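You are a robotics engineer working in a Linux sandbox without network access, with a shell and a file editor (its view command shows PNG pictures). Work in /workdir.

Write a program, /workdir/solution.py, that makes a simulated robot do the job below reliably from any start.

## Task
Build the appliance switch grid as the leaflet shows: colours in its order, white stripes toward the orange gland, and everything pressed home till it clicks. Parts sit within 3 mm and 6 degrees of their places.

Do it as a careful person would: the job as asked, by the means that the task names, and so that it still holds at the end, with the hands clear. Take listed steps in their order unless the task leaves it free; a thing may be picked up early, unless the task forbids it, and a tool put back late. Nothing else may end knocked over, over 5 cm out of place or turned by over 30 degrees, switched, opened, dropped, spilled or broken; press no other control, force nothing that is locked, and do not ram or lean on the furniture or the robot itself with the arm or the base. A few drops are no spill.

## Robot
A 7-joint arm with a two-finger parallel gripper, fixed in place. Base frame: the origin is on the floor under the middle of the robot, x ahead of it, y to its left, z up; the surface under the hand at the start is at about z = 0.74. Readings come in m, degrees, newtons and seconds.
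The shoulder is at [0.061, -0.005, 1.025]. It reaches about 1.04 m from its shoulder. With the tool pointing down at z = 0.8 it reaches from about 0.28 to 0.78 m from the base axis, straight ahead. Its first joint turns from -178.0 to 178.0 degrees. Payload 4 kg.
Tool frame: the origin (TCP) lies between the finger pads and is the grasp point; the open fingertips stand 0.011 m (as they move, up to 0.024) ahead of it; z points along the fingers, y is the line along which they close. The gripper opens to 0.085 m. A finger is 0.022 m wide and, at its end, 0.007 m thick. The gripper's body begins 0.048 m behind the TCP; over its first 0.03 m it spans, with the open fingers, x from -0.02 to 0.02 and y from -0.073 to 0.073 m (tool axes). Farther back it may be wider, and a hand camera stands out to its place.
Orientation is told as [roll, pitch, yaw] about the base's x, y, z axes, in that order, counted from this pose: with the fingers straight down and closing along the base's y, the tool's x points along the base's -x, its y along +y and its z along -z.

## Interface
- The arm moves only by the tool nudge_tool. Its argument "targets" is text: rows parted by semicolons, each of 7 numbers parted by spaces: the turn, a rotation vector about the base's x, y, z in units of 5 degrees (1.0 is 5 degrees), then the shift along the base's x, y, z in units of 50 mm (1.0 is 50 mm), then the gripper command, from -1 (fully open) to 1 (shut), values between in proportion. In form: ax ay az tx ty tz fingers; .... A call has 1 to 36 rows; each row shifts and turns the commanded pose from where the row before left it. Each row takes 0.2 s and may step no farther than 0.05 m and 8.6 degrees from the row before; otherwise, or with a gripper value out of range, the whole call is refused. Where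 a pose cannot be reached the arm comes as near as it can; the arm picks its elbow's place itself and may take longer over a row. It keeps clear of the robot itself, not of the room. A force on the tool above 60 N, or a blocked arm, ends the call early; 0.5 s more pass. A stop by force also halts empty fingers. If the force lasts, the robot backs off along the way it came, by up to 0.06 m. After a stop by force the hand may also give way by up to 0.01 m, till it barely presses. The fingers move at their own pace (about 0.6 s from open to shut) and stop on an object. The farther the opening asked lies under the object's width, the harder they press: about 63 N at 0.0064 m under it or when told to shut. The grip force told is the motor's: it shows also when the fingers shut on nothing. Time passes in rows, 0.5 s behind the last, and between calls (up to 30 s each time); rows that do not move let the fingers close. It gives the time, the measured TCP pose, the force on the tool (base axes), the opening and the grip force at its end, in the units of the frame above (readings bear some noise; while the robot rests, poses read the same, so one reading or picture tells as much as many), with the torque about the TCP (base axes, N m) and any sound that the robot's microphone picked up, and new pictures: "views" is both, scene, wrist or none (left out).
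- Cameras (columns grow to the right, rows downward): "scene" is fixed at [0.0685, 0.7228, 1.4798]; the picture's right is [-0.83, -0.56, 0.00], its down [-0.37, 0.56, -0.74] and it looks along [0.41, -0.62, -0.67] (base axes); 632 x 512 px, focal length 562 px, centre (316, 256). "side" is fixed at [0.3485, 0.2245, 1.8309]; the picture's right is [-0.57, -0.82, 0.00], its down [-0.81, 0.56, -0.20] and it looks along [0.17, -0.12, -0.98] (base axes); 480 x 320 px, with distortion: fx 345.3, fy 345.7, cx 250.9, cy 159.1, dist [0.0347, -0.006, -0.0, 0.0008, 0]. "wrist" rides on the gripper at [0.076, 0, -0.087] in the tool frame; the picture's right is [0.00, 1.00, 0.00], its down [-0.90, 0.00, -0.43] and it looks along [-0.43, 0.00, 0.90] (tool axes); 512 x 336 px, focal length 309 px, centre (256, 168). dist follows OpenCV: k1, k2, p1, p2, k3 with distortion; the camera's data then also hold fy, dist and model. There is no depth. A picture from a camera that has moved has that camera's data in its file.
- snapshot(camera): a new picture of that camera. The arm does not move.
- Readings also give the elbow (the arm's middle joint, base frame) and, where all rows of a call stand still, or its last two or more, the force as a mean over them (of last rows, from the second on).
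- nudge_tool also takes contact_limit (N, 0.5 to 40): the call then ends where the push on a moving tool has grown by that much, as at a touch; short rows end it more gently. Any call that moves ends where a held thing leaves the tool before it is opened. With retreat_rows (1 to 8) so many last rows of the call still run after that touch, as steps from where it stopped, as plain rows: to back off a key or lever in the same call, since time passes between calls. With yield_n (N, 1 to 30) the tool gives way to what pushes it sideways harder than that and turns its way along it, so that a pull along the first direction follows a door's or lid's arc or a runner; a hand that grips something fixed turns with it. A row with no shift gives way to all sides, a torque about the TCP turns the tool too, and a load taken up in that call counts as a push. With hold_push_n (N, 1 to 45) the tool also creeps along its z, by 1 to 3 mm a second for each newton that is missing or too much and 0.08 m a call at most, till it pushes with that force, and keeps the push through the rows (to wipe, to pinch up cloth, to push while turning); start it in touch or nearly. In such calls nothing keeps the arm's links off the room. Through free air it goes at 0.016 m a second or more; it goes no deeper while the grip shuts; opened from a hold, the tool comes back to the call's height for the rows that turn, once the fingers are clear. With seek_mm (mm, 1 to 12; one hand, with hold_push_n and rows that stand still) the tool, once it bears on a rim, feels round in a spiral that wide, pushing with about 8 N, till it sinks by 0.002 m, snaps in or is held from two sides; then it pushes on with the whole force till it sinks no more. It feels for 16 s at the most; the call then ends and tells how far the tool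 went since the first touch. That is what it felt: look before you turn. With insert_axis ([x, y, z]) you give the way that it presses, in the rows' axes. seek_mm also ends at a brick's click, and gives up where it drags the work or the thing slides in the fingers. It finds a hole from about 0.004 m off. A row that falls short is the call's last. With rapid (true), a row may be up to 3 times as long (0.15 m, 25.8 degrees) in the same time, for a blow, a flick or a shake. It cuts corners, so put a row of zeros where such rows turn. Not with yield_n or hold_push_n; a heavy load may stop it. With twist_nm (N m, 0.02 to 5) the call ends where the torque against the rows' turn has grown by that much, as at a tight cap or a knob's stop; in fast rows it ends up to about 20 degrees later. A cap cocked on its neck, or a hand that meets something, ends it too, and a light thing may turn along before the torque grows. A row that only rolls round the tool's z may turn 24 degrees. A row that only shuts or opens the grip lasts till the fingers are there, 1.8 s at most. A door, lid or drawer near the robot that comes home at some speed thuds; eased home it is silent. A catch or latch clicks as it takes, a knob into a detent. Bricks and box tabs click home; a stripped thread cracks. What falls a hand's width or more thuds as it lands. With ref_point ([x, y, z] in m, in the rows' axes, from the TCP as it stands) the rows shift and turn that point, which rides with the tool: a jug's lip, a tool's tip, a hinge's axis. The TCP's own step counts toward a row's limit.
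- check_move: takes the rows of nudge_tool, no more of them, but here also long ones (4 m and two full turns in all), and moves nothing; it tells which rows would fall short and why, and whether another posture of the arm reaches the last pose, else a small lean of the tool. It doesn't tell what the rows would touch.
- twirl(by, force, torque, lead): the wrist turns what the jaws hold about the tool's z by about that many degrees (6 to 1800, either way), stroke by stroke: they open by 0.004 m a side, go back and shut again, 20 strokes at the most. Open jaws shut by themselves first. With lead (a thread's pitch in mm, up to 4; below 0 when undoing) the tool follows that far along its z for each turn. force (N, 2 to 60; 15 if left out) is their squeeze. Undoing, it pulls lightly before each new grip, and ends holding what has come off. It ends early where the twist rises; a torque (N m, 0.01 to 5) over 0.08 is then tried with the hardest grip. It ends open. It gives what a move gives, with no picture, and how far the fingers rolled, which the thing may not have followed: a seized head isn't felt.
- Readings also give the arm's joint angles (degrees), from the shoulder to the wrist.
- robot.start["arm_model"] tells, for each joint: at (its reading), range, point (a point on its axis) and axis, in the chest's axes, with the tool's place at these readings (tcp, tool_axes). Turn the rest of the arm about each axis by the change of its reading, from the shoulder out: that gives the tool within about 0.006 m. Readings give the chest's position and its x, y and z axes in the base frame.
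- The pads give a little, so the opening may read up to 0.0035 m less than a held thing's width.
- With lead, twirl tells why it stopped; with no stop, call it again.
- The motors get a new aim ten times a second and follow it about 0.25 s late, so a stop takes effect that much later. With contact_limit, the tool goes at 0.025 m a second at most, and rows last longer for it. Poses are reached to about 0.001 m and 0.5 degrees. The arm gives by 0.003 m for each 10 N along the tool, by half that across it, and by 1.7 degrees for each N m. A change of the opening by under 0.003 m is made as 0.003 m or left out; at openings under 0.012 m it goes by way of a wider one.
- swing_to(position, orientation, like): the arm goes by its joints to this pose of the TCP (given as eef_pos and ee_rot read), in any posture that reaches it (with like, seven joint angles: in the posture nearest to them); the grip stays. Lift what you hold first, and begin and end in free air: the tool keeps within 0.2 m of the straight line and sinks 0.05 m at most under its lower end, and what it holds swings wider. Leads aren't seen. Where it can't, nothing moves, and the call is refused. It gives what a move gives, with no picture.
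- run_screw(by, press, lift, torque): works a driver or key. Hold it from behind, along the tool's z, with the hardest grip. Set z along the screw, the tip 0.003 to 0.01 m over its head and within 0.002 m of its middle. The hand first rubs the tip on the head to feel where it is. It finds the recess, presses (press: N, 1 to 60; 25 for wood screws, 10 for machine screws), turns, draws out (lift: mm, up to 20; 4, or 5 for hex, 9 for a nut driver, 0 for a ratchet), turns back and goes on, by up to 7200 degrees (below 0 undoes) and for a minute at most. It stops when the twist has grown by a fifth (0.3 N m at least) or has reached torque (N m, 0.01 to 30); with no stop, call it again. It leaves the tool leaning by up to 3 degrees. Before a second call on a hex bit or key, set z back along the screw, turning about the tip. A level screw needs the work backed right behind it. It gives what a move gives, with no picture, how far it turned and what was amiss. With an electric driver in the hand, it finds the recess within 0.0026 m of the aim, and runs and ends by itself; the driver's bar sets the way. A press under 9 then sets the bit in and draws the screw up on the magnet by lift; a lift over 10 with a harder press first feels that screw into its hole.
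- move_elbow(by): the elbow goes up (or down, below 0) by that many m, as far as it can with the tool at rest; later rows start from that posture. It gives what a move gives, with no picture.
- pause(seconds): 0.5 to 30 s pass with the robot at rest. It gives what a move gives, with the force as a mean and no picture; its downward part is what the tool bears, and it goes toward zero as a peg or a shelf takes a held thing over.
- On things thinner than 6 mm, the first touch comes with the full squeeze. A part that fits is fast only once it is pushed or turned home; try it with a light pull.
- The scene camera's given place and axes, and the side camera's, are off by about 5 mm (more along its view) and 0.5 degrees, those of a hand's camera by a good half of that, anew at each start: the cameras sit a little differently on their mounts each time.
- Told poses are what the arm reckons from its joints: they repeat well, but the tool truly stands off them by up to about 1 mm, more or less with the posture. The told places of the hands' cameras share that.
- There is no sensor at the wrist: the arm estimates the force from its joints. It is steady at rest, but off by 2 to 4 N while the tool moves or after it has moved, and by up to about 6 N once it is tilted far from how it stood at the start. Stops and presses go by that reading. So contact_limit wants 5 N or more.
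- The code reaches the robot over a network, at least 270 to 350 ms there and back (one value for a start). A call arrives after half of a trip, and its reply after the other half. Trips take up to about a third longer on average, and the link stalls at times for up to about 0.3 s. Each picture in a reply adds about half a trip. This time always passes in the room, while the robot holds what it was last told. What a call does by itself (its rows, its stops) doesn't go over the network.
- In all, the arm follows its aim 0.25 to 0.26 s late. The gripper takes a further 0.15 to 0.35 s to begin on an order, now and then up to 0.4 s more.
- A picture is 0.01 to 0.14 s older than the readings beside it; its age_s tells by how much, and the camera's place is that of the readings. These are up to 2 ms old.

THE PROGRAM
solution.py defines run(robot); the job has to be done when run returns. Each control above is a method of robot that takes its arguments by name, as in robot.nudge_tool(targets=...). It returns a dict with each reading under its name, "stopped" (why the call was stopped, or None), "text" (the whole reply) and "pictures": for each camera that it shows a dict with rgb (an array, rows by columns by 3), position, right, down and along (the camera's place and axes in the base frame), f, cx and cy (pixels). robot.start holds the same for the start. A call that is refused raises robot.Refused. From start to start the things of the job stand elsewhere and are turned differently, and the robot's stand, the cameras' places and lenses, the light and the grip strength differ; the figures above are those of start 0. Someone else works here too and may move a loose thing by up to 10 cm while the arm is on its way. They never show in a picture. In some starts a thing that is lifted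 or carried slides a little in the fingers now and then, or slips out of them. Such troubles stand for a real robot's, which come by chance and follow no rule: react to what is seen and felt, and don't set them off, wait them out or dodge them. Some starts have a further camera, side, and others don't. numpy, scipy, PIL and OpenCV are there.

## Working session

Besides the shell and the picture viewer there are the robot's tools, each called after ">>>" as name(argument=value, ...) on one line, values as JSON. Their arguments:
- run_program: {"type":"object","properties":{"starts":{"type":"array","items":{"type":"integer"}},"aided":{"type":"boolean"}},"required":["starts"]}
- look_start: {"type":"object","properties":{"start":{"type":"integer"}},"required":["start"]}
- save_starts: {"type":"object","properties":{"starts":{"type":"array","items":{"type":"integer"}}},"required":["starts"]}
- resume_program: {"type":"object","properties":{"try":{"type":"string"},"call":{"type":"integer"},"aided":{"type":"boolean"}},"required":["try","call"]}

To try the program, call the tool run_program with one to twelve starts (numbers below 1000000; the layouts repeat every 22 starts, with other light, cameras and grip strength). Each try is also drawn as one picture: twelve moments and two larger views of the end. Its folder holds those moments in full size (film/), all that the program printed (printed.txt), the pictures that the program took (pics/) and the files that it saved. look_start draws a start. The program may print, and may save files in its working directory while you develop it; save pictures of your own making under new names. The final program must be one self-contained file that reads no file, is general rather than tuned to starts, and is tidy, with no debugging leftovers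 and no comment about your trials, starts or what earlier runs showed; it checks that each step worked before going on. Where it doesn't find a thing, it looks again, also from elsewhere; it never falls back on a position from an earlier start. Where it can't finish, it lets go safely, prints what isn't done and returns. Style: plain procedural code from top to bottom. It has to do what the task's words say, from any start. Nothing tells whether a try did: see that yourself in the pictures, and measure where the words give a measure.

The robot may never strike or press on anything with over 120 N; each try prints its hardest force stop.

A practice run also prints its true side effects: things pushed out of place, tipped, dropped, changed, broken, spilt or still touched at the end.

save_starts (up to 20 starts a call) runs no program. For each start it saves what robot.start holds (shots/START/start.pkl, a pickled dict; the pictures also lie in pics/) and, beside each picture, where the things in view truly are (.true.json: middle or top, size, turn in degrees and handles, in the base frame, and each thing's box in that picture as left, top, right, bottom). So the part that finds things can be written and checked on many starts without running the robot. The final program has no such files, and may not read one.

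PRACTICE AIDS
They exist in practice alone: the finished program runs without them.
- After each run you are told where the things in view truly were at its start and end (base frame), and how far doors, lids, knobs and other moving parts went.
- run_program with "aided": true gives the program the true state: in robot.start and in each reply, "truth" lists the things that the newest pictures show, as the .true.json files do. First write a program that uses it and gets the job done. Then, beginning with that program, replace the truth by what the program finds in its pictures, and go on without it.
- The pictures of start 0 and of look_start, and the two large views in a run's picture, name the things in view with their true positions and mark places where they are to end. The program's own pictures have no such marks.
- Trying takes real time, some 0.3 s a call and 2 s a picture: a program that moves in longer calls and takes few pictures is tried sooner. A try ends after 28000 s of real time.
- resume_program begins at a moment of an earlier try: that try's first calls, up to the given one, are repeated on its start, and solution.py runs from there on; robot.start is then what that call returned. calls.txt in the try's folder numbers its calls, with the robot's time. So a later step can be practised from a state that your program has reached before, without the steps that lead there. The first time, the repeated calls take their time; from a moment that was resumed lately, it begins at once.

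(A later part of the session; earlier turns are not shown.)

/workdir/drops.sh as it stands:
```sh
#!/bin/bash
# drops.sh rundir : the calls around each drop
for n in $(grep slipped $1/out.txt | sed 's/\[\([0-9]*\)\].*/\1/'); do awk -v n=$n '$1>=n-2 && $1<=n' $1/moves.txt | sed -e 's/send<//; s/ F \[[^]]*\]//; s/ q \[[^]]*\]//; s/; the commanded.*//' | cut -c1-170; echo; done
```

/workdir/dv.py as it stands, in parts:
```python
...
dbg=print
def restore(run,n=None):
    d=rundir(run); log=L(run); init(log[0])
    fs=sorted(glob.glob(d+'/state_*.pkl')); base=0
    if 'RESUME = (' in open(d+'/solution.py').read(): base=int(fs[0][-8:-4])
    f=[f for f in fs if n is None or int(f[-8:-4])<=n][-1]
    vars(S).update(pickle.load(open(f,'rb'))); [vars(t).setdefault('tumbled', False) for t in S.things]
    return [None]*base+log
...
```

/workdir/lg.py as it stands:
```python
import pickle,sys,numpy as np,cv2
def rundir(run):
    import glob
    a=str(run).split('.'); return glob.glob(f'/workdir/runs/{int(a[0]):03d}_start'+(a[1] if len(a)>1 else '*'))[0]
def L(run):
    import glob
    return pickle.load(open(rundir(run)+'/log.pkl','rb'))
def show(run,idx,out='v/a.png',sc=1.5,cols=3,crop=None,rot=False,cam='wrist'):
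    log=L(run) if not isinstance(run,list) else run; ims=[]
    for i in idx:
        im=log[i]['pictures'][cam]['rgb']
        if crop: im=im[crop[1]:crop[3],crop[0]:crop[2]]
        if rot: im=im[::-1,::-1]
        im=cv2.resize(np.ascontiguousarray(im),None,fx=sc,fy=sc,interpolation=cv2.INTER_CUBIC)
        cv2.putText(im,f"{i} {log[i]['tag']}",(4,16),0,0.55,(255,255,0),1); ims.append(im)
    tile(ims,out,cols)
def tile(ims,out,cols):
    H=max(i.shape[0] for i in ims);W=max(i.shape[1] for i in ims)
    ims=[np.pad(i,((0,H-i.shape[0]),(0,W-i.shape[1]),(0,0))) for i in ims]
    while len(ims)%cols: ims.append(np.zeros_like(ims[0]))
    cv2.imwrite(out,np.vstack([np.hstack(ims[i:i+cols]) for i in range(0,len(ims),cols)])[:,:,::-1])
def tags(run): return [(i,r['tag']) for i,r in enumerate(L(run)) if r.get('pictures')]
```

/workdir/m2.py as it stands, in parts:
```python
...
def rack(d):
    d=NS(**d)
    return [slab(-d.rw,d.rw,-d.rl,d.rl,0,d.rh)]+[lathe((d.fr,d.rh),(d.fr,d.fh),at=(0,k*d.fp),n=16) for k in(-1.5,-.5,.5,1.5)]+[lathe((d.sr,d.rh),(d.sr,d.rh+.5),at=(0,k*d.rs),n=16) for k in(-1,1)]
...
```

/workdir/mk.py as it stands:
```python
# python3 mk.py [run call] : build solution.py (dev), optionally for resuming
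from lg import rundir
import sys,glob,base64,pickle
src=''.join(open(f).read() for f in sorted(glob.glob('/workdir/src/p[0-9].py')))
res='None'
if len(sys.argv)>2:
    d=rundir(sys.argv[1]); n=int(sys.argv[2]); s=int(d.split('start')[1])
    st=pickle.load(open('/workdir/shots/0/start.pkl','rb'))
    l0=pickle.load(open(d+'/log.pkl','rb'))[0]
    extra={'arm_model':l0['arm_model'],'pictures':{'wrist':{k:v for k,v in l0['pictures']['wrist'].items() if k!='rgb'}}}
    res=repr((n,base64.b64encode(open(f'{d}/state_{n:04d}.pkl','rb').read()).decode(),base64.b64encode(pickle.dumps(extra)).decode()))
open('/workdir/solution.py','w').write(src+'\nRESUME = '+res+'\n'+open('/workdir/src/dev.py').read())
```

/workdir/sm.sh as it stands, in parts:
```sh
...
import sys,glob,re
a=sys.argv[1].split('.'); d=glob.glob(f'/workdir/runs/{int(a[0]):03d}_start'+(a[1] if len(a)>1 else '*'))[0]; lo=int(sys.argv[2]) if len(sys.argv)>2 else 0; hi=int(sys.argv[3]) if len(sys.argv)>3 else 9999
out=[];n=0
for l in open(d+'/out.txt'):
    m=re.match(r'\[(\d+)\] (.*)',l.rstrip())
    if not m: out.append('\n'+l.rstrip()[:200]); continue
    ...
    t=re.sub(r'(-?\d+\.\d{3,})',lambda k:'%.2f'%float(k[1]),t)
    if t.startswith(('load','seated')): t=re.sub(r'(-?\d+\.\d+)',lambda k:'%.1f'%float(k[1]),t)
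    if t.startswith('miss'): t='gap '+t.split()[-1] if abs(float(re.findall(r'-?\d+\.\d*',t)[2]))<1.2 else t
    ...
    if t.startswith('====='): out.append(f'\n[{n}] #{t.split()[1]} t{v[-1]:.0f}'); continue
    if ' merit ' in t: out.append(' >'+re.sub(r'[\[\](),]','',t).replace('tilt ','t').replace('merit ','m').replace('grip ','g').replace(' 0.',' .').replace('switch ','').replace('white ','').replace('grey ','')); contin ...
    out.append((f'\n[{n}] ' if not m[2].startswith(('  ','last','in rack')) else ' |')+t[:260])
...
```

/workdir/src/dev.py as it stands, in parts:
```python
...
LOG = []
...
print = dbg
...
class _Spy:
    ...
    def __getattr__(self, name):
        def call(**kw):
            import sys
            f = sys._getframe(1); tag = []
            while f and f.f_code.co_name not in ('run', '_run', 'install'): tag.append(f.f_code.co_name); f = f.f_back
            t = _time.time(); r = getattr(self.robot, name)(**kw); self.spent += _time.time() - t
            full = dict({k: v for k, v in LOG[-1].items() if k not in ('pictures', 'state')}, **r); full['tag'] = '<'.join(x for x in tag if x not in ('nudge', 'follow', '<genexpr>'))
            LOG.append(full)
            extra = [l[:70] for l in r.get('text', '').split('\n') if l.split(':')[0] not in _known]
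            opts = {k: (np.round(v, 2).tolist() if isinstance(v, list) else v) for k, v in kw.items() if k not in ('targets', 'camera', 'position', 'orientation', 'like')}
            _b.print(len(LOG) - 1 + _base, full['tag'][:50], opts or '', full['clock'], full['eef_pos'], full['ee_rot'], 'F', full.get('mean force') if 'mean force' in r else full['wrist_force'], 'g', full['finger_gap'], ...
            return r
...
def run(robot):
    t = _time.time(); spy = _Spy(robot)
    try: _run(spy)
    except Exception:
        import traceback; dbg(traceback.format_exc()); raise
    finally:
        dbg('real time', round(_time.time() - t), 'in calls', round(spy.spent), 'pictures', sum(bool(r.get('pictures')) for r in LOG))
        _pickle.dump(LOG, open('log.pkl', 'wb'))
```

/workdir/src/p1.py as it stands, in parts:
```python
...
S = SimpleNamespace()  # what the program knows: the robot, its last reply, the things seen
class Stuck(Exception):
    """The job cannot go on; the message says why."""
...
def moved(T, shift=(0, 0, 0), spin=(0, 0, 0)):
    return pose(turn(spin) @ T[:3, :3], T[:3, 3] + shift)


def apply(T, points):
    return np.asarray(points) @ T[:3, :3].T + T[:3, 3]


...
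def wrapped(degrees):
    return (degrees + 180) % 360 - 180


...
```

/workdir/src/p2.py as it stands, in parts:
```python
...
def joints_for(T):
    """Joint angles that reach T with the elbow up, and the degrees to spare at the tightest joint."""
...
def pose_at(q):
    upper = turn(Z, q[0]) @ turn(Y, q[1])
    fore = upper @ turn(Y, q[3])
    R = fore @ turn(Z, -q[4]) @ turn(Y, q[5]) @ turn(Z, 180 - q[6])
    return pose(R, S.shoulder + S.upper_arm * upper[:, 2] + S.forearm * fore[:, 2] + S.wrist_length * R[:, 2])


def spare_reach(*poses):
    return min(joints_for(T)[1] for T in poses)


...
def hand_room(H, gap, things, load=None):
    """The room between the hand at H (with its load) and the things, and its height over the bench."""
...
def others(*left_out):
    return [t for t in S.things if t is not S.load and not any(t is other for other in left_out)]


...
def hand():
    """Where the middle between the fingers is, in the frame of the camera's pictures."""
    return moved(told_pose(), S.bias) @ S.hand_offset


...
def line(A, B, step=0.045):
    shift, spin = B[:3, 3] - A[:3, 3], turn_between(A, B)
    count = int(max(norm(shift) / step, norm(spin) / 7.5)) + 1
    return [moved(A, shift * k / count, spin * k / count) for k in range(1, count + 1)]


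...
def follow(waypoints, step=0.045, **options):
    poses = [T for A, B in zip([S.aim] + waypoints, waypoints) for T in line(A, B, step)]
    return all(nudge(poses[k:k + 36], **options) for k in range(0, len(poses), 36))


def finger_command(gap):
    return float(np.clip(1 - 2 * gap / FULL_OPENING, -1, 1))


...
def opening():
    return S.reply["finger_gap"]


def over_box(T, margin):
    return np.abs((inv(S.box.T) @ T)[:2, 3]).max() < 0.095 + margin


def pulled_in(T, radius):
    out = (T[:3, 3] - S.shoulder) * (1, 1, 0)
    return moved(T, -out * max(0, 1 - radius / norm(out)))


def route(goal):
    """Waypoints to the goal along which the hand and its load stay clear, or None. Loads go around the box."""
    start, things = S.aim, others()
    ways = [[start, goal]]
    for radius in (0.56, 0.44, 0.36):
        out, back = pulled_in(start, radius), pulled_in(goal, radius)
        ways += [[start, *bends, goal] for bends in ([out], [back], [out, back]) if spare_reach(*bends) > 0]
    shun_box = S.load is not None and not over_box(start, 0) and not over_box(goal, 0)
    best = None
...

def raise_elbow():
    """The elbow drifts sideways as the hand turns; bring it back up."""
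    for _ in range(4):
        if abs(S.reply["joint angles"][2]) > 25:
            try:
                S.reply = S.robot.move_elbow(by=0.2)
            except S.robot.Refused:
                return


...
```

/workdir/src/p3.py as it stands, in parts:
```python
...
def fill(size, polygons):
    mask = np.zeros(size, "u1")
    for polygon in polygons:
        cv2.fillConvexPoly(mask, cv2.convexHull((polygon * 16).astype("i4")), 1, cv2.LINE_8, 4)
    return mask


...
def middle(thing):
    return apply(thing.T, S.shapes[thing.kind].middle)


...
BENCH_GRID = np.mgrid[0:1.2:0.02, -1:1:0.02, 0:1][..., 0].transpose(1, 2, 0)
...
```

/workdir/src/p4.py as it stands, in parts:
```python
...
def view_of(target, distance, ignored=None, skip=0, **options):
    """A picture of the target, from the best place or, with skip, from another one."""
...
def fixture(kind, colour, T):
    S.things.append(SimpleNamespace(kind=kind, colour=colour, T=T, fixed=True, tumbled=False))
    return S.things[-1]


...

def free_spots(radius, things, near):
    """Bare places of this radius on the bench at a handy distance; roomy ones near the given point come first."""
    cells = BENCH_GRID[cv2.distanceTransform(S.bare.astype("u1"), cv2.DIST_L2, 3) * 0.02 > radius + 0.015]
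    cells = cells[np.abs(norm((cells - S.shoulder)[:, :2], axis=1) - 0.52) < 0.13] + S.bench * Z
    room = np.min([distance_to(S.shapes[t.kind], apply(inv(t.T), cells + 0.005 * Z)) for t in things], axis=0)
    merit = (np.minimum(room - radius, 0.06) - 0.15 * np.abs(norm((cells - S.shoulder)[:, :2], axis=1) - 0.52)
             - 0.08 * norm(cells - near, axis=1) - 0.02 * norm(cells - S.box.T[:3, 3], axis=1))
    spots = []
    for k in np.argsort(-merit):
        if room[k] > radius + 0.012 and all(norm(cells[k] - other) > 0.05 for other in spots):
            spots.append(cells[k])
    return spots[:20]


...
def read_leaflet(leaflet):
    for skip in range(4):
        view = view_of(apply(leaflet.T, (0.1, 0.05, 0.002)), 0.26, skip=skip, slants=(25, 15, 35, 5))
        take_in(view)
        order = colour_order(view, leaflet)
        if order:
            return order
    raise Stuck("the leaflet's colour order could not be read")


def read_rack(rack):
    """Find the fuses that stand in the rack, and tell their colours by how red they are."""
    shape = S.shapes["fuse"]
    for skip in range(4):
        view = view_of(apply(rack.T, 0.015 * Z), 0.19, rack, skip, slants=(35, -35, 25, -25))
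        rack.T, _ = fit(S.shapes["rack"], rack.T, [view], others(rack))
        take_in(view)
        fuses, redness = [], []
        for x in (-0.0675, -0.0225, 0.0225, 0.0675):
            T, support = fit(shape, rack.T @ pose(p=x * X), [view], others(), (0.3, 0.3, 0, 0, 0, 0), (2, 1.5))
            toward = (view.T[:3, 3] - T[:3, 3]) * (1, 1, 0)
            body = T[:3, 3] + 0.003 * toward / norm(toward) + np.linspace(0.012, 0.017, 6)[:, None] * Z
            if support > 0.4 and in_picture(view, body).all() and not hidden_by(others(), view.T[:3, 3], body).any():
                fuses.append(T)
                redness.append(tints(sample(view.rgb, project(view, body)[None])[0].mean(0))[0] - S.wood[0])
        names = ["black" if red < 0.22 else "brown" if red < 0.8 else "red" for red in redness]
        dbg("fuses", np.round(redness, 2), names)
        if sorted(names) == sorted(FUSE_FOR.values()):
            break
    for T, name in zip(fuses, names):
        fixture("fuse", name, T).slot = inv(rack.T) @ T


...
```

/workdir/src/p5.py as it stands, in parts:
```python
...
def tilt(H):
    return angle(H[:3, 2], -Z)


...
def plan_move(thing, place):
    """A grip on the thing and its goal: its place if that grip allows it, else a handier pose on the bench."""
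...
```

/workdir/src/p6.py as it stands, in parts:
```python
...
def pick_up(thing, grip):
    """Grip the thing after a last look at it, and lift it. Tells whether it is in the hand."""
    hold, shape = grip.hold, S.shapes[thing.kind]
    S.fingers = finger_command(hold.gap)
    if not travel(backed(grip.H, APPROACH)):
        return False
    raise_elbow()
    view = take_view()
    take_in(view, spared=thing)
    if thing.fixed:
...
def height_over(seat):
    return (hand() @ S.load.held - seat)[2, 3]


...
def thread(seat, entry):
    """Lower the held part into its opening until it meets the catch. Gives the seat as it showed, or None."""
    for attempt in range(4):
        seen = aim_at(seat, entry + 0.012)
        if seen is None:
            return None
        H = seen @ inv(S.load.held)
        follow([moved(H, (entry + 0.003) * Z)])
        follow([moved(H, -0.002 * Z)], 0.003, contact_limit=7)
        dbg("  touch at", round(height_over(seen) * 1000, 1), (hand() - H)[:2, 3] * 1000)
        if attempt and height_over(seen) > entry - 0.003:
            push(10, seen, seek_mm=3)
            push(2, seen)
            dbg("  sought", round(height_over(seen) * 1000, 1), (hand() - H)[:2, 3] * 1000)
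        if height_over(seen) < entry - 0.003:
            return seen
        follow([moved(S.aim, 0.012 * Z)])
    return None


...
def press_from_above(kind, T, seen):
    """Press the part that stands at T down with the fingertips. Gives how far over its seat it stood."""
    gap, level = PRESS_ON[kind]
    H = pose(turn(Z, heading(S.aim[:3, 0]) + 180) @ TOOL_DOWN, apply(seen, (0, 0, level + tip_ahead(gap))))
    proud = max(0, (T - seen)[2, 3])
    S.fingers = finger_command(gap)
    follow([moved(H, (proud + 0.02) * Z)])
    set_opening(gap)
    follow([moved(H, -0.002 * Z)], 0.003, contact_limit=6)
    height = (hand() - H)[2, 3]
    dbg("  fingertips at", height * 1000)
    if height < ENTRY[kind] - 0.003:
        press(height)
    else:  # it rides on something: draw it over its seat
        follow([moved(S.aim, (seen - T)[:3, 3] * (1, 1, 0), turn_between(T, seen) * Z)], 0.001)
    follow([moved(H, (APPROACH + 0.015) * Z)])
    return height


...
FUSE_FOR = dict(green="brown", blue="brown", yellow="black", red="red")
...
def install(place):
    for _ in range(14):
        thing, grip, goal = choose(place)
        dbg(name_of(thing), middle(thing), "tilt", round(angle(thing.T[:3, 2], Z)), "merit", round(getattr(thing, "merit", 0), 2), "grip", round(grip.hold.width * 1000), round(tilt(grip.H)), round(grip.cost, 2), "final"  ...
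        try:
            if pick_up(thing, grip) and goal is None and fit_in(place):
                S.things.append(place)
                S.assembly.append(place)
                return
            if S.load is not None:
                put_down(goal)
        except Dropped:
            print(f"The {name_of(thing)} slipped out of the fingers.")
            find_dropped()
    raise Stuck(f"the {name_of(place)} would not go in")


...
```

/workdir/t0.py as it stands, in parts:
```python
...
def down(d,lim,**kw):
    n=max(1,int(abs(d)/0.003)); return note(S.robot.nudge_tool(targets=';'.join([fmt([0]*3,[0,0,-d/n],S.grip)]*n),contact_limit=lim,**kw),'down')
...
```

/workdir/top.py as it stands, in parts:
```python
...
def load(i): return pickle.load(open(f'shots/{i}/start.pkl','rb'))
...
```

View /workdir/runs/025_start3/film.png

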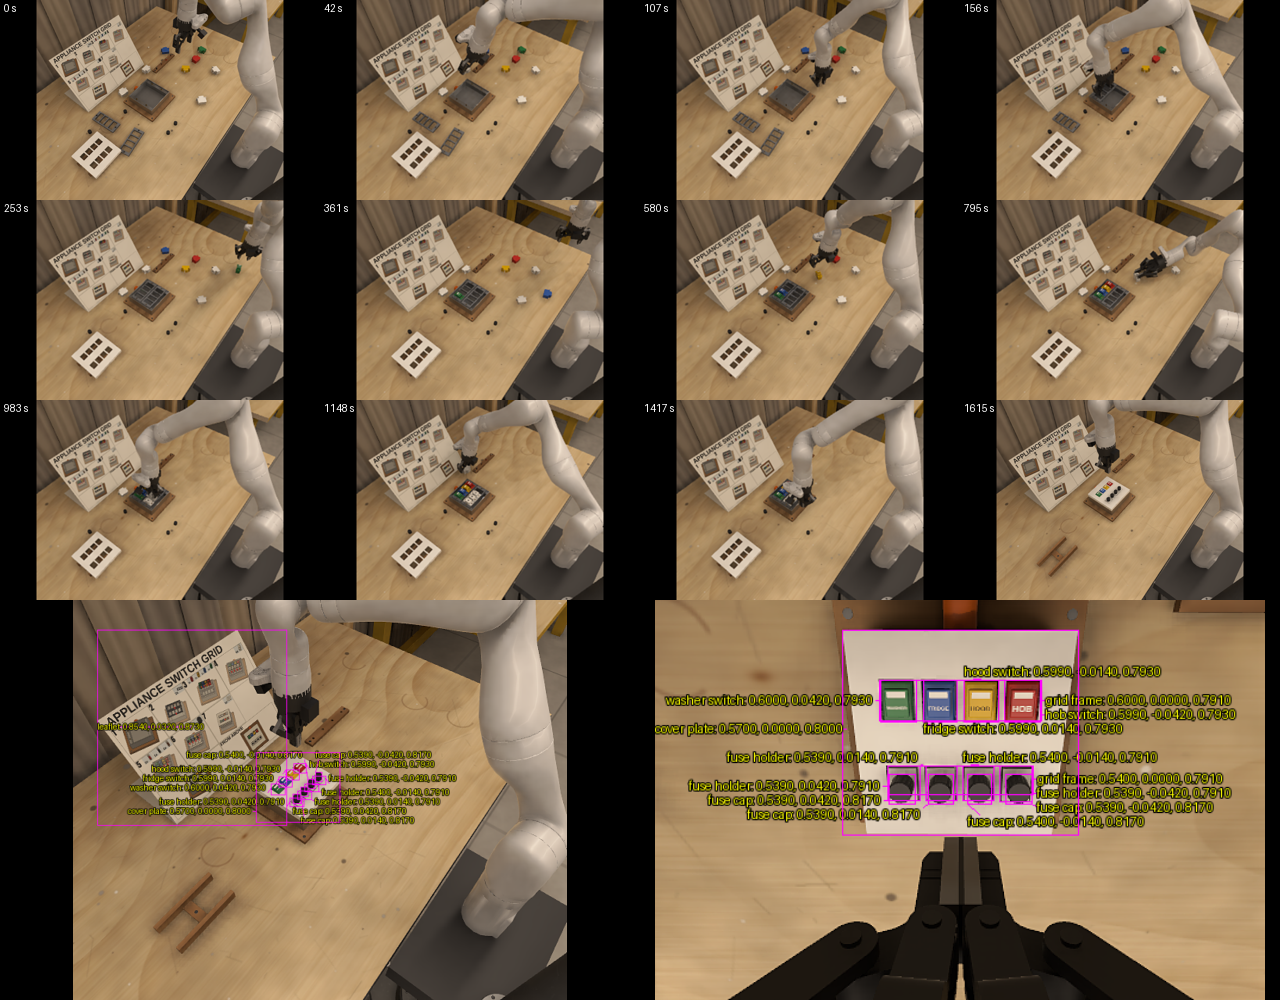

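```bash
cd /workdir && cat > ev.py <<'E'
# ev.py RUN[.START] ... : only the unusual events of runs
import sys,glob,re
for arg in sys.argv[1:]:
  a=arg.split('.')
  for d in sorted(glob.glob(f'/workdir/runs/{int(a[0]):03d}_start'+(a[1] if len(a)>1 else '*'))):
    out=[];kind='';picks=0;tot=0;cur='';mx=0
    for l in open(d+'/out.txt'):
        m=re.match(r'\[(\d+)\] (.*)',l.rstrip())
        if not m: out.append(l.strip()[:160]); continue
        n=int(m[1]); t=re.sub(r'\s+',' ',m[2]).replace('[ ','[').replace(' ]',']').replace('array','').strip()
        v=[float(x) for x in re.findall(r'-?\d+\.?\d*(?:e-?\d+)?',t)]
        r=lambda: re.sub(r'(-?\d+\.\d+)',lambda k:'%.1f'%float(k[1]),t)
        e=None
        if t.startswith('====='):
            if picks>3: out.append(f'{kind} {picks} picks')
            kind=t.split()[2]; picks=0
        elif ' merit ' in t:
            picks+=1; tot+=1; cur=t; mer=float(t.split('merit ')[1].split()[0]); tl=float(t.split('tilt ')[1].split()[0])
            if 0<mer<1.45 or tl not in (0,85): e=re.sub(r'[\[\](),]','',t)
        elif t.startswith('last look'): e=r() if v[0]<.55 or v[1]<.65 else None
        elif t.startswith('in rack'): e=r() if v[0]<.6 else None
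        elif t.startswith('load'): e=r() if v[0]<.55 or max(map(abs,v[1:4]))>3.2 or max(map(abs,v[4:]))>4 else None
        elif t.startswith('seated'): e=r() if v[0]<.6 or max(map(abs,v[1:]))>2.5 else None
        elif t.startswith('down at'): e=r() if abs(v[2])>2.6 else None
        elif t.startswith('touch at'): e=r() if v[0]>dict(frame=4,switch=19,holder=19,fuse=3,cap=6).get(kind,5) else None
        elif t.startswith('push'):
            if 'True' in t and v[0]>41: e=f'click@{v[0]:.0f}'
        elif t.startswith('stripe'): e=r() if abs(v[0])<.45 else None
        elif t.startswith('miss'): e=t if abs(v[2])>2.2 else None
        elif t.startswith('fingertips'): e=r() if kind!='plate' or abs(v[0])>2 else None
        elif t.startswith('release'): e=r() if abs(v[0]-10)>2.5 else None
        elif t.startswith('fuses'): e=t if not(min(v)<.16 and max(v)>.9 and .28<sorted(v)[1] and sorted(v)[2]<.65) else None
        elif t.startswith(('shift','eased','bo-mi','sight',"['green', 'blue', 'yellow', 'red']")): pass
        elif t.startswith('real time'): e=f'{tot} picks, real {v[0]:.0f}'
        else: e=t.replace(' slipped out of the fingers.',' SLIP').replace('The ','')
        if e: out.append(f'[{n} {kind[:2]}] {e}')
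    print('==',d.split('/')[-1],' | '.join(out))
E
python3 ev.py 25.0 25.2 25.4; ./drops.sh runs/025_start3;  awk '$1>=586 && $1<=594' runs/025_start3/moves.txt | sed -e 's/send<//; s/ q \[[^]]*\]//' | cut -c1-170
cat > t6.py <<'E'
from dv import *
ims=[]
for r in ('25.0','25.2','25.3','25.4'):
    log=restore(r); im=np.dstack([S.bare*255]*3).astype('u1'); im=cv2.resize(im,None,fx=4,fy=4,interpolation=0)
    for t in S.things:
        p=middle(t); cv2.circle(im,(int((p[1]+1)/.02*4),int(p[0]/.02*4)),3,(255,0,0),-1)
    ims.append(im[::-1,::-1])
tile(ims,'v/a.png',2)
E
python3 t6.py
```

```text
== 025_start0 [51 ] fuses [0.53 1.27 0.56 0.2] ['brown', 'red', 'brown', 'black'] | [366 ho] last look 0.8 0.6 | [644 pl] switch grid is built. | [645 pl] 31 picks, real 1726
== 025_start2 [57 ] fuses [0.69 1.46 0.68 0.14] ['brown', 'red', 'brown', 'black'] | [277 sw] last look 0.9 0.6 | [282 sw] stripe 0.4 | [346 ho] load 0.8 [-3.4 -0.0 2.5] [-0. -1.7 -0.] | [348 ho] down at [-0.4 -0.8 -2.8] | [378 ho] last look 0.0 0.0 | [385 ho] last look 0.8 0.6 | [484 fu] touch at 10.4 [0.5 -0.0] | [507 fu] touch at 11.6 [0.9 -0.1] | [594 ca] seated 0.8 [-0.1 1.0 2.6] [-0.1 0.0 -0.0] | [695 pl] switch grid is built. | [696 pl] 33 picks, real 1873
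== 025_start4 [229 sw] touch at 21.8 [0.6 0.2] | [644 pl] switch grid is built. | [645 pl] 30 picks, real 1772
161 set_opening<pick_up  347.8 [0.3124, -0.4805, 0.7691] [-0.1, -14.9, 117.4] g 0.0259 68.4 
162 lift<pick_up  349.0 [0.3122, -0.4799, 0.8194] [-0.1, -14.9, 117.4] g 0.0259 69.3 
163 travel<put_down  353.6 [0.2998, -0.4322, 0.8449] [-37.2, 52.1, 167.1] g 0.0 55.5 ['stopped in row 20: the held thing left the tool

401 set_opening<pick_up  868.2 [0.4111, -0.3513, 0.7684] [0.2, -20.0, -117.4] g 0.0259 68.3 
402 lift<pick_up  869.4 [0.4103, -0.3521, 0.8192] [0.2, -19.9, -117.4] g 0.0259 68.3 
403 travel<put_down  874.6 [0.4135, -0.3502, 0.8323] [44.8, 3.6, 136.2] g 0.0 55.0 ['stopped in row 20: the held thing left the tool

586 take_view<aim_at<thread<fit_in  1312.7 [0.5389, 0.013, 0.8635] [-0.4, 4.9, -90.0] F [0.1, 0.1, -1.0] g 0.0059 67.7 ['taken']
587 thread<fit_in  1314.3 [0.5389, 0.0115, 0.8546] [0.0, 5.3, -90.0] F [-1.8, 2.5, -0.4] g 0.0059 67.1 
588 thread<fit_in {'contact_limit': 7} 1316.2 [0.5394, 0.0117, 0.8496] [0.0, 5.2, -90.0] F [-1.9, 1.3, -0.7] g 0.0059 67.8 ['stopped in row 5: the force on the tool chang
589 thread<fit_in  1317.2 [0.5387, 0.0117, 0.8613] [0.0, 5.2, -90.0] F [-1.6, 1.7, -1.5] g 0.0059 67.0 
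590 travel<aim_at<thread<fit_in  1318.6 [0.5385, 0.0116, 0.8632] [0.2, 4.9, -90.0] F [-1.8, 0.1, -0.8] g 0.0059 67.1 
591 take_view<aim_at<thread<fit_in  1318.6 [0.5385, 0.0116, 0.8632] [0.2, 4.9, -90.0] F [-1.8, 0.1, -0.8] g 0.0059 67.1 ['taken']
592 thread<fit_in  1320.2 [0.5387, 0.012, 0.8548] [-0.1, 5.3, -89.5] F [-2.1, 2.0, -1.5] g 0.0059 67.3 
593 thread<fit_in {'contact_limit': 7} 1322.0 [0.5391, 0.0117, 0.8489] [-0.1, 5.2, -89.5] F [-1.6, 0.5, 1.3] g 0.0059 67.2 ['stopped in row 5: the force on the tool chang
594 set_opening<let_go<fit_in  1323.3 [0.5391, 0.0117, 0.8488] [-0.1, 5.2, -89.5] F [-1.47, 0.57, 0.93] g 0.0161 0.1 
```

View /workdir/v/a.png

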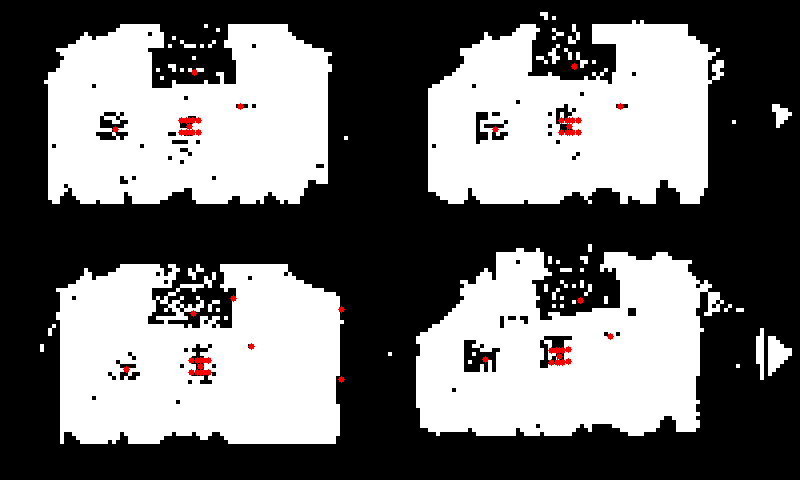

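```bash
cd /workdir && cat > t6.py <<'E'
from dv import *
log=restore('25.3')
for t in S.things:
    if not t.fixed: print(t.kind,t.colour,middle(t).round(2),round(t.merit,2),round(t.support,2),round(t.framed,2),round(t.range,2),t.T[2,2].round(1))
E
python3 t6.py; python3 - <<'E'
def sub(f,a,b,n=1):
    s=open(f).read(); assert a in s,(f,a); open(f,'w').write(s.replace(a,b,n))
s=open('src/p2.py').read()
a=s.index('def route('); b=s.index('def raise_elbow')
s=s[:a]+'''def upright(H):
    """The nearest pose with the fingers straight down."""
    return moved(H, spin=Rotation.align_vectors([-Z], [H[:3, 2]])[0].as_rotvec(degrees=True))


def ways(start, goal):
    """Lists of waypoints from the start to the goal. With a load, the hand is best turned while upright."""
    if S.load is not None:
        for radius in (2, 0.56, 0.44, 0.36):
            out, back = upright(pulled_in(start, radius)), upright(pulled_in(goal, radius))
            way = [start, *line(start, out), back, *line(back, goal)]
            if spare_reach(*way[1:-1]) > -2:
                yield way, 0.02 * (radius < 1)
    yield [start, goal], 0
    for radius in (0.56, 0.44, 0.36):
        out, back = pulled_in(start, radius), pulled_in(goal, radius)
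        for bends in ([out], [back], [out, back]):
            if spare_reach(*bends) > 0:
                yield [start, *bends, goal], 0.02 * len(bends)


def route(goal):
    """Waypoints to the goal along which the hand and its load stay clear, or None.

    A load is carried around the box, and with the fingers side by side rather than one over the other.
    """
    start, things = S.aim, others()
    shun_box = S.load is not None and not over_box(start, 0) and not over_box(goal, 0)
    best = 0.6, None
    for way, cost in ways(start, goal):
        qs = [joints_for(T)[0] for T in way]
        qs[0][6] = S.reply["joint angles"][6] + wrapped(qs[0][6] - S.reply["joint angles"][6])
        path = [start]
        for qa, qb, B in zip(qs, qs[1:], way[1:]):
            count = int(np.abs((qb - qa) * (2, 2, 0, 2, 1, 1, 1)).max() / 7) + 1
            path += [pose_at(qa + (qb - qa) * k / count) for k in range(1, count)] + [B]
        if S.load is not None:
            cost += 0.3 * (max(abs(T[2, 1]) for T in path) - abs(start[2, 1]))
            cost += 0.12 * (shun_box and any(over_box(T, 0.01) for T in path))
        if cost > best[0]:
            continue
        heights = []
        for T in path:
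            for rise in np.arange(0, 0.3, 0.01):
                room, height = hand_room(moved(T, rise * Z), opening(), things, S.load)
                if room > 0.015 and height > 0.044:
                    break
            heights.append(T[2, 3] + rise)
        rises = [max(heights[max(0, k - 1):k + 2]) - T[2, 3] for k, T in enumerate(path)]
        path = [moved(T, rise * Z) for T, rise in zip(path, rises)]
        cost += max(rises) + (max(rises) > 0.28) + any(joints_for(T)[0][3] < 8 for T in path)
        if cost < best[0]:
            best = cost, path + [goal]
        if cost < 0.11:
            break
    return best[1]


'''+s[b:]
open('src/p2.py','w').write(s)
sub('src/p4.py','''    cells = BENCH_GRID[cv2.distanceTransform(S.bare.astype("u1"), cv2.DIST_L2, 3) * 0.02 > radius + 0.015]
    cells = cells[np.abs(norm((cells - S.shoulder)[:, :2], axis=1) - 0.52) < 0.13] + S.bench * Z
''','''    awkward = np.abs(norm((BENCH_GRID - S.shoulder)[..., :2], axis=2) - 0.52)
    bare = (cv2.distanceTransform(S.bare.astype("u1"), cv2.DIST_L2, 3) * 0.02 > radius + 0.015) & (awkward < 0.13)
    cells = BENCH_GRID[bare] + S.bench * Z
''')
sub('src/p4.py','''    merit = (np.minimum(room - radius, 0.06) - 0.15 * np.abs(norm((cells - S.shoulder)[:, :2], axis=1) - 0.52)
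''','''    merit = (np.minimum(room - radius, 0.06) - 0.15 * awkward[bare] + 0.25 * np.minimum(from_edge()[bare], 0.27)
''')
sub('src/p4.py','''def free_spots(''','''def from_edge():
    """How far each cell of the bench's grid lies inside its edge."""
    _, labels, stats, _ = cv2.connectedComponentsWithStats(cv2.morphologyEx(S.bare.astype("u1"), cv2.MORPH_OPEN, None))
    top = np.argwhere(labels == 1 + stats[1:, cv2.CC_STAT_AREA].argmax())[:, ::-1]
    return cv2.distanceTransform(fill(S.bare.shape, [top]), cv2.DIST_L2, 3) * 0.02


def free_spots(''')
sub('src/p4.py','''        names = ["black" if red < 0.22 else "brown" if red < 0.8 else "red" for red in redness]
        dbg("fuses", np.round(redness, 2), names)
        if sorted(names) == sorted(FUSE_FOR.values()):
            break
    for T, name in zip(fuses, names):
        fixture("fuse", name, T).slot = inv(rack.T) @ T
''','''        dbg("fuses", np.round(redness, 2))
        if len(fuses) == 4 and np.diff(np.sort(redness))[::2].min() > 0.12:
            for k, name in zip(np.argsort(redness), ("black", "brown", "brown", "red")):
                fixture("fuse", name, fuses[k]).slot = inv(rack.T) @ fuses[k]
            return
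    raise Stuck("the fuses in the rack could not be told apart")
''')
sub('src/p4.py','''    for skip in range(4):
        view = view_of(apply(rack.T''','''    for skip in range(8):
        view = view_of(apply(rack.T''')
sub('src/p6.py','''        follow([moved(H, -0.002 * Z)], 0.003, contact_limit=7)
        dbg("  touch at", round(height_over(seen) * 1000, 1), (hand() - H)[:2, 3] * 1000)
''','''        for limit in (7, 14):  # a lead-in needs some push to steer the hand
            if height_over(seen) > entry - 0.004:
                follow([moved(H, -0.002 * Z)], 0.003, contact_limit=limit)
                dbg("  touch at", round(height_over(seen) * 1000, 1), (hand() - H)[:2, 3] * 1000)
''')
s=open('src/dev.py').read()
s=s.replace('''            t = _time.time(); r = getattr''','''            if name == 'nudge_tool' and INJECT and S.load is not None and S.load.kind == INJECT[0][0] and INJECT[0][1] in '<'.join(tag):
                if INJECT[0][2] >= 1: INJECT[0] = (*INJECT[0][:2], INJECT[0][2] - 1)
                else:
                    rows = kw['targets'].split(';'); rows = rows[:int(len(rows) * INJECT.pop(0)[2])]
                    if rows: self.robot.nudge_tool(targets=';'.join(rows))
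                    self.robot.nudge_tool(targets=f'0 0 0 0 0 0 {finger_command(opening() + 0.005):.3f}'); kw = dict(targets='0 0 0 0 0 0 1')
                    LOG.extend([dict({k: v for k, v in LOG[-1].items() if k != 'pictures'}, tag='inject')] * (1 + bool(rows)))
            t = _time.time(); r = getattr''')
open('src/dev.py','w').write(s)
s=open('mk.py').read()
s=s.replace("'\\nRESUME = '+res+'\\n'","'\\nRESUME = '+res+'\\nINJECT = '+__import__('os').environ.get('INJ','[]')+'\\n'")
open('mk.py','w').write(s)
E
cat > t6.py <<'E'
from dv import *
for run,n in (('25.3',97),('25.2',99)):
    log=restore(run,n); S.reply=dict(log[n]); S.aim=hand()
    for t in [t for t in S.things if t.kind in ('switch','holder','cap','plate') and not hasattr(t,'site')]:
        t0=time.time(); S.load=None
        grip,goal=plan_move(t,[p for p in S.places if (p.kind,p.colour)==(t.kind,t.colour)][0])
        if goal is None: continue
        t1=time.time(); S.aim=moved(grip.H,.05*Z); t.held=inv(grip.G); S.load=t; S.reply['joint angles']=joints_for(S.aim)[0]; S.reply['finger_gap']=grip.hold.width
        p=route(moved(goal@grip.G,.05*Z))
        print(t.kind,middle(t)[:2].round(2),goal[:2,3].round(2),round(tilt(grip.H)),round(tilt(goal@grip.G)),'rows',len([T for A,B in zip([S.aim]+p,p) for T in line(A,B)]),'slope',round(max(abs(T[2,1]) for T in p),2),'zmax',round(max(T[2,3] for T in p),2),'spare',round(spare_reach(*p)),round(t1-t0),round(time.time()-t1,1))
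E
python3 t6.py
```

```text
plate white [0.55 0.37 0.77] 1.84 0.88 0.96 0.67 1.0
switch yellow [ 0.85 -0.71  0.76] 1.05 0.43 0.68 1.3 1.0
holder white [ 0.91 -0.17  0.76] 1.33 0.51 0.84 1.14 1.0
holder white [ 0.5  -0.71  0.75] 1.1 0.37 0.92 1.08 0.1
switch [ 0.55 -0.47] [ 0.46 -0.2 ] 20 65 rows 43 slope 0.0 zmax 0.84 spare 24 6 0.1
switch [ 0.54 -0.28] [ 0.54 -0.22] 15 70 rows 37 slope 0.0 zmax 0.84 spare 22 3 0.1
switch [ 0.53 -0.39] [ 0.52 -0.18] 15 70 rows 41 slope 0.0 zmax 0.84 spare 18 5 0.1
holder [ 0.71 -0.15] [ 0.5  -0.18] 15 15 rows 33 slope 0.0 zmax 0.84 spare 29 10 0.1
holder [ 0.4  -0.38] [ 0.42 -0.32] 25 60 rows 26 slope 0.0 zmax 0.84 spare 26 3 0.0
holder [ 0.35 -0.15] [ 0.44 -0.2 ] 25 60 rows 44 slope 0.0 zmax 0.84 spare 23 1 0.1
holder [0.71 0.05] [0.54 0.18] 10 10 rows 43 slope 0.0 zmax 0.82 spare 10 1 0.1
switch [ 0.72 -0.34] [ 0.58 -0.18] 10 10 rows 30 slope 0.0 zmax 0.82 spare 12 1 0.0
switch [ 0.48 -0.07] [ 0.48 -0.14] 0 0 rows 16 slope 0.0 zmax 0.81 spare 31 4 0.0
switch [ 0.55 -0.25] [ 0.54 -0.18] 15 70 rows 63 slope 0.0 zmax 0.83 spare 1 3 0.1
holder [ 0.58 -0.06] [ 0.58 -0.04] 15 70 rows 33 slope 0.0 zmax 0.83 spare 26 2 0.0
holder [ 0.42 -0.28] [ 0.46 -0.34] 20 65 rows 41 slope 0.02 zmax 0.84 spare 4 2 0.1
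switch [ 0.38 -0.1 ] [ 0.46 -0.18] 10 10 rows 16 slope 0.0 zmax 0.82 spare 16 3 0.0
switch [0.42 0.11] [0.44 0.32] 15 70 rows 45 slope 0.0 zmax 0.83 spare 23 4 0.1
holder [0.47 0.02] [ 0.46 -0.18] 20 65 rows 55 slope 0.0 zmax 0.84 spare 23 3 0.1
cap [0.33 0.17] [0.4  0.44] 25 65 rows 40 slope 0.0 zmax 0.83 spare 20 2 0.1
cap [0.68 0.4 ] [0.42 0.38] 10 10 rows 23 slope 0.0 zmax 0.82 spare 27 3 0.0
plate [0.55 0.52] [0.34 0.56] 5 5 rows 16 slope 0.0 zmax 0.84 spare 17 1 0.0
holder [ 0.82 -0.17] [ 0.64 -0.28] 16 16 rows 23 slope 0.09 zmax 0.83 spare 24 0 0.0
```

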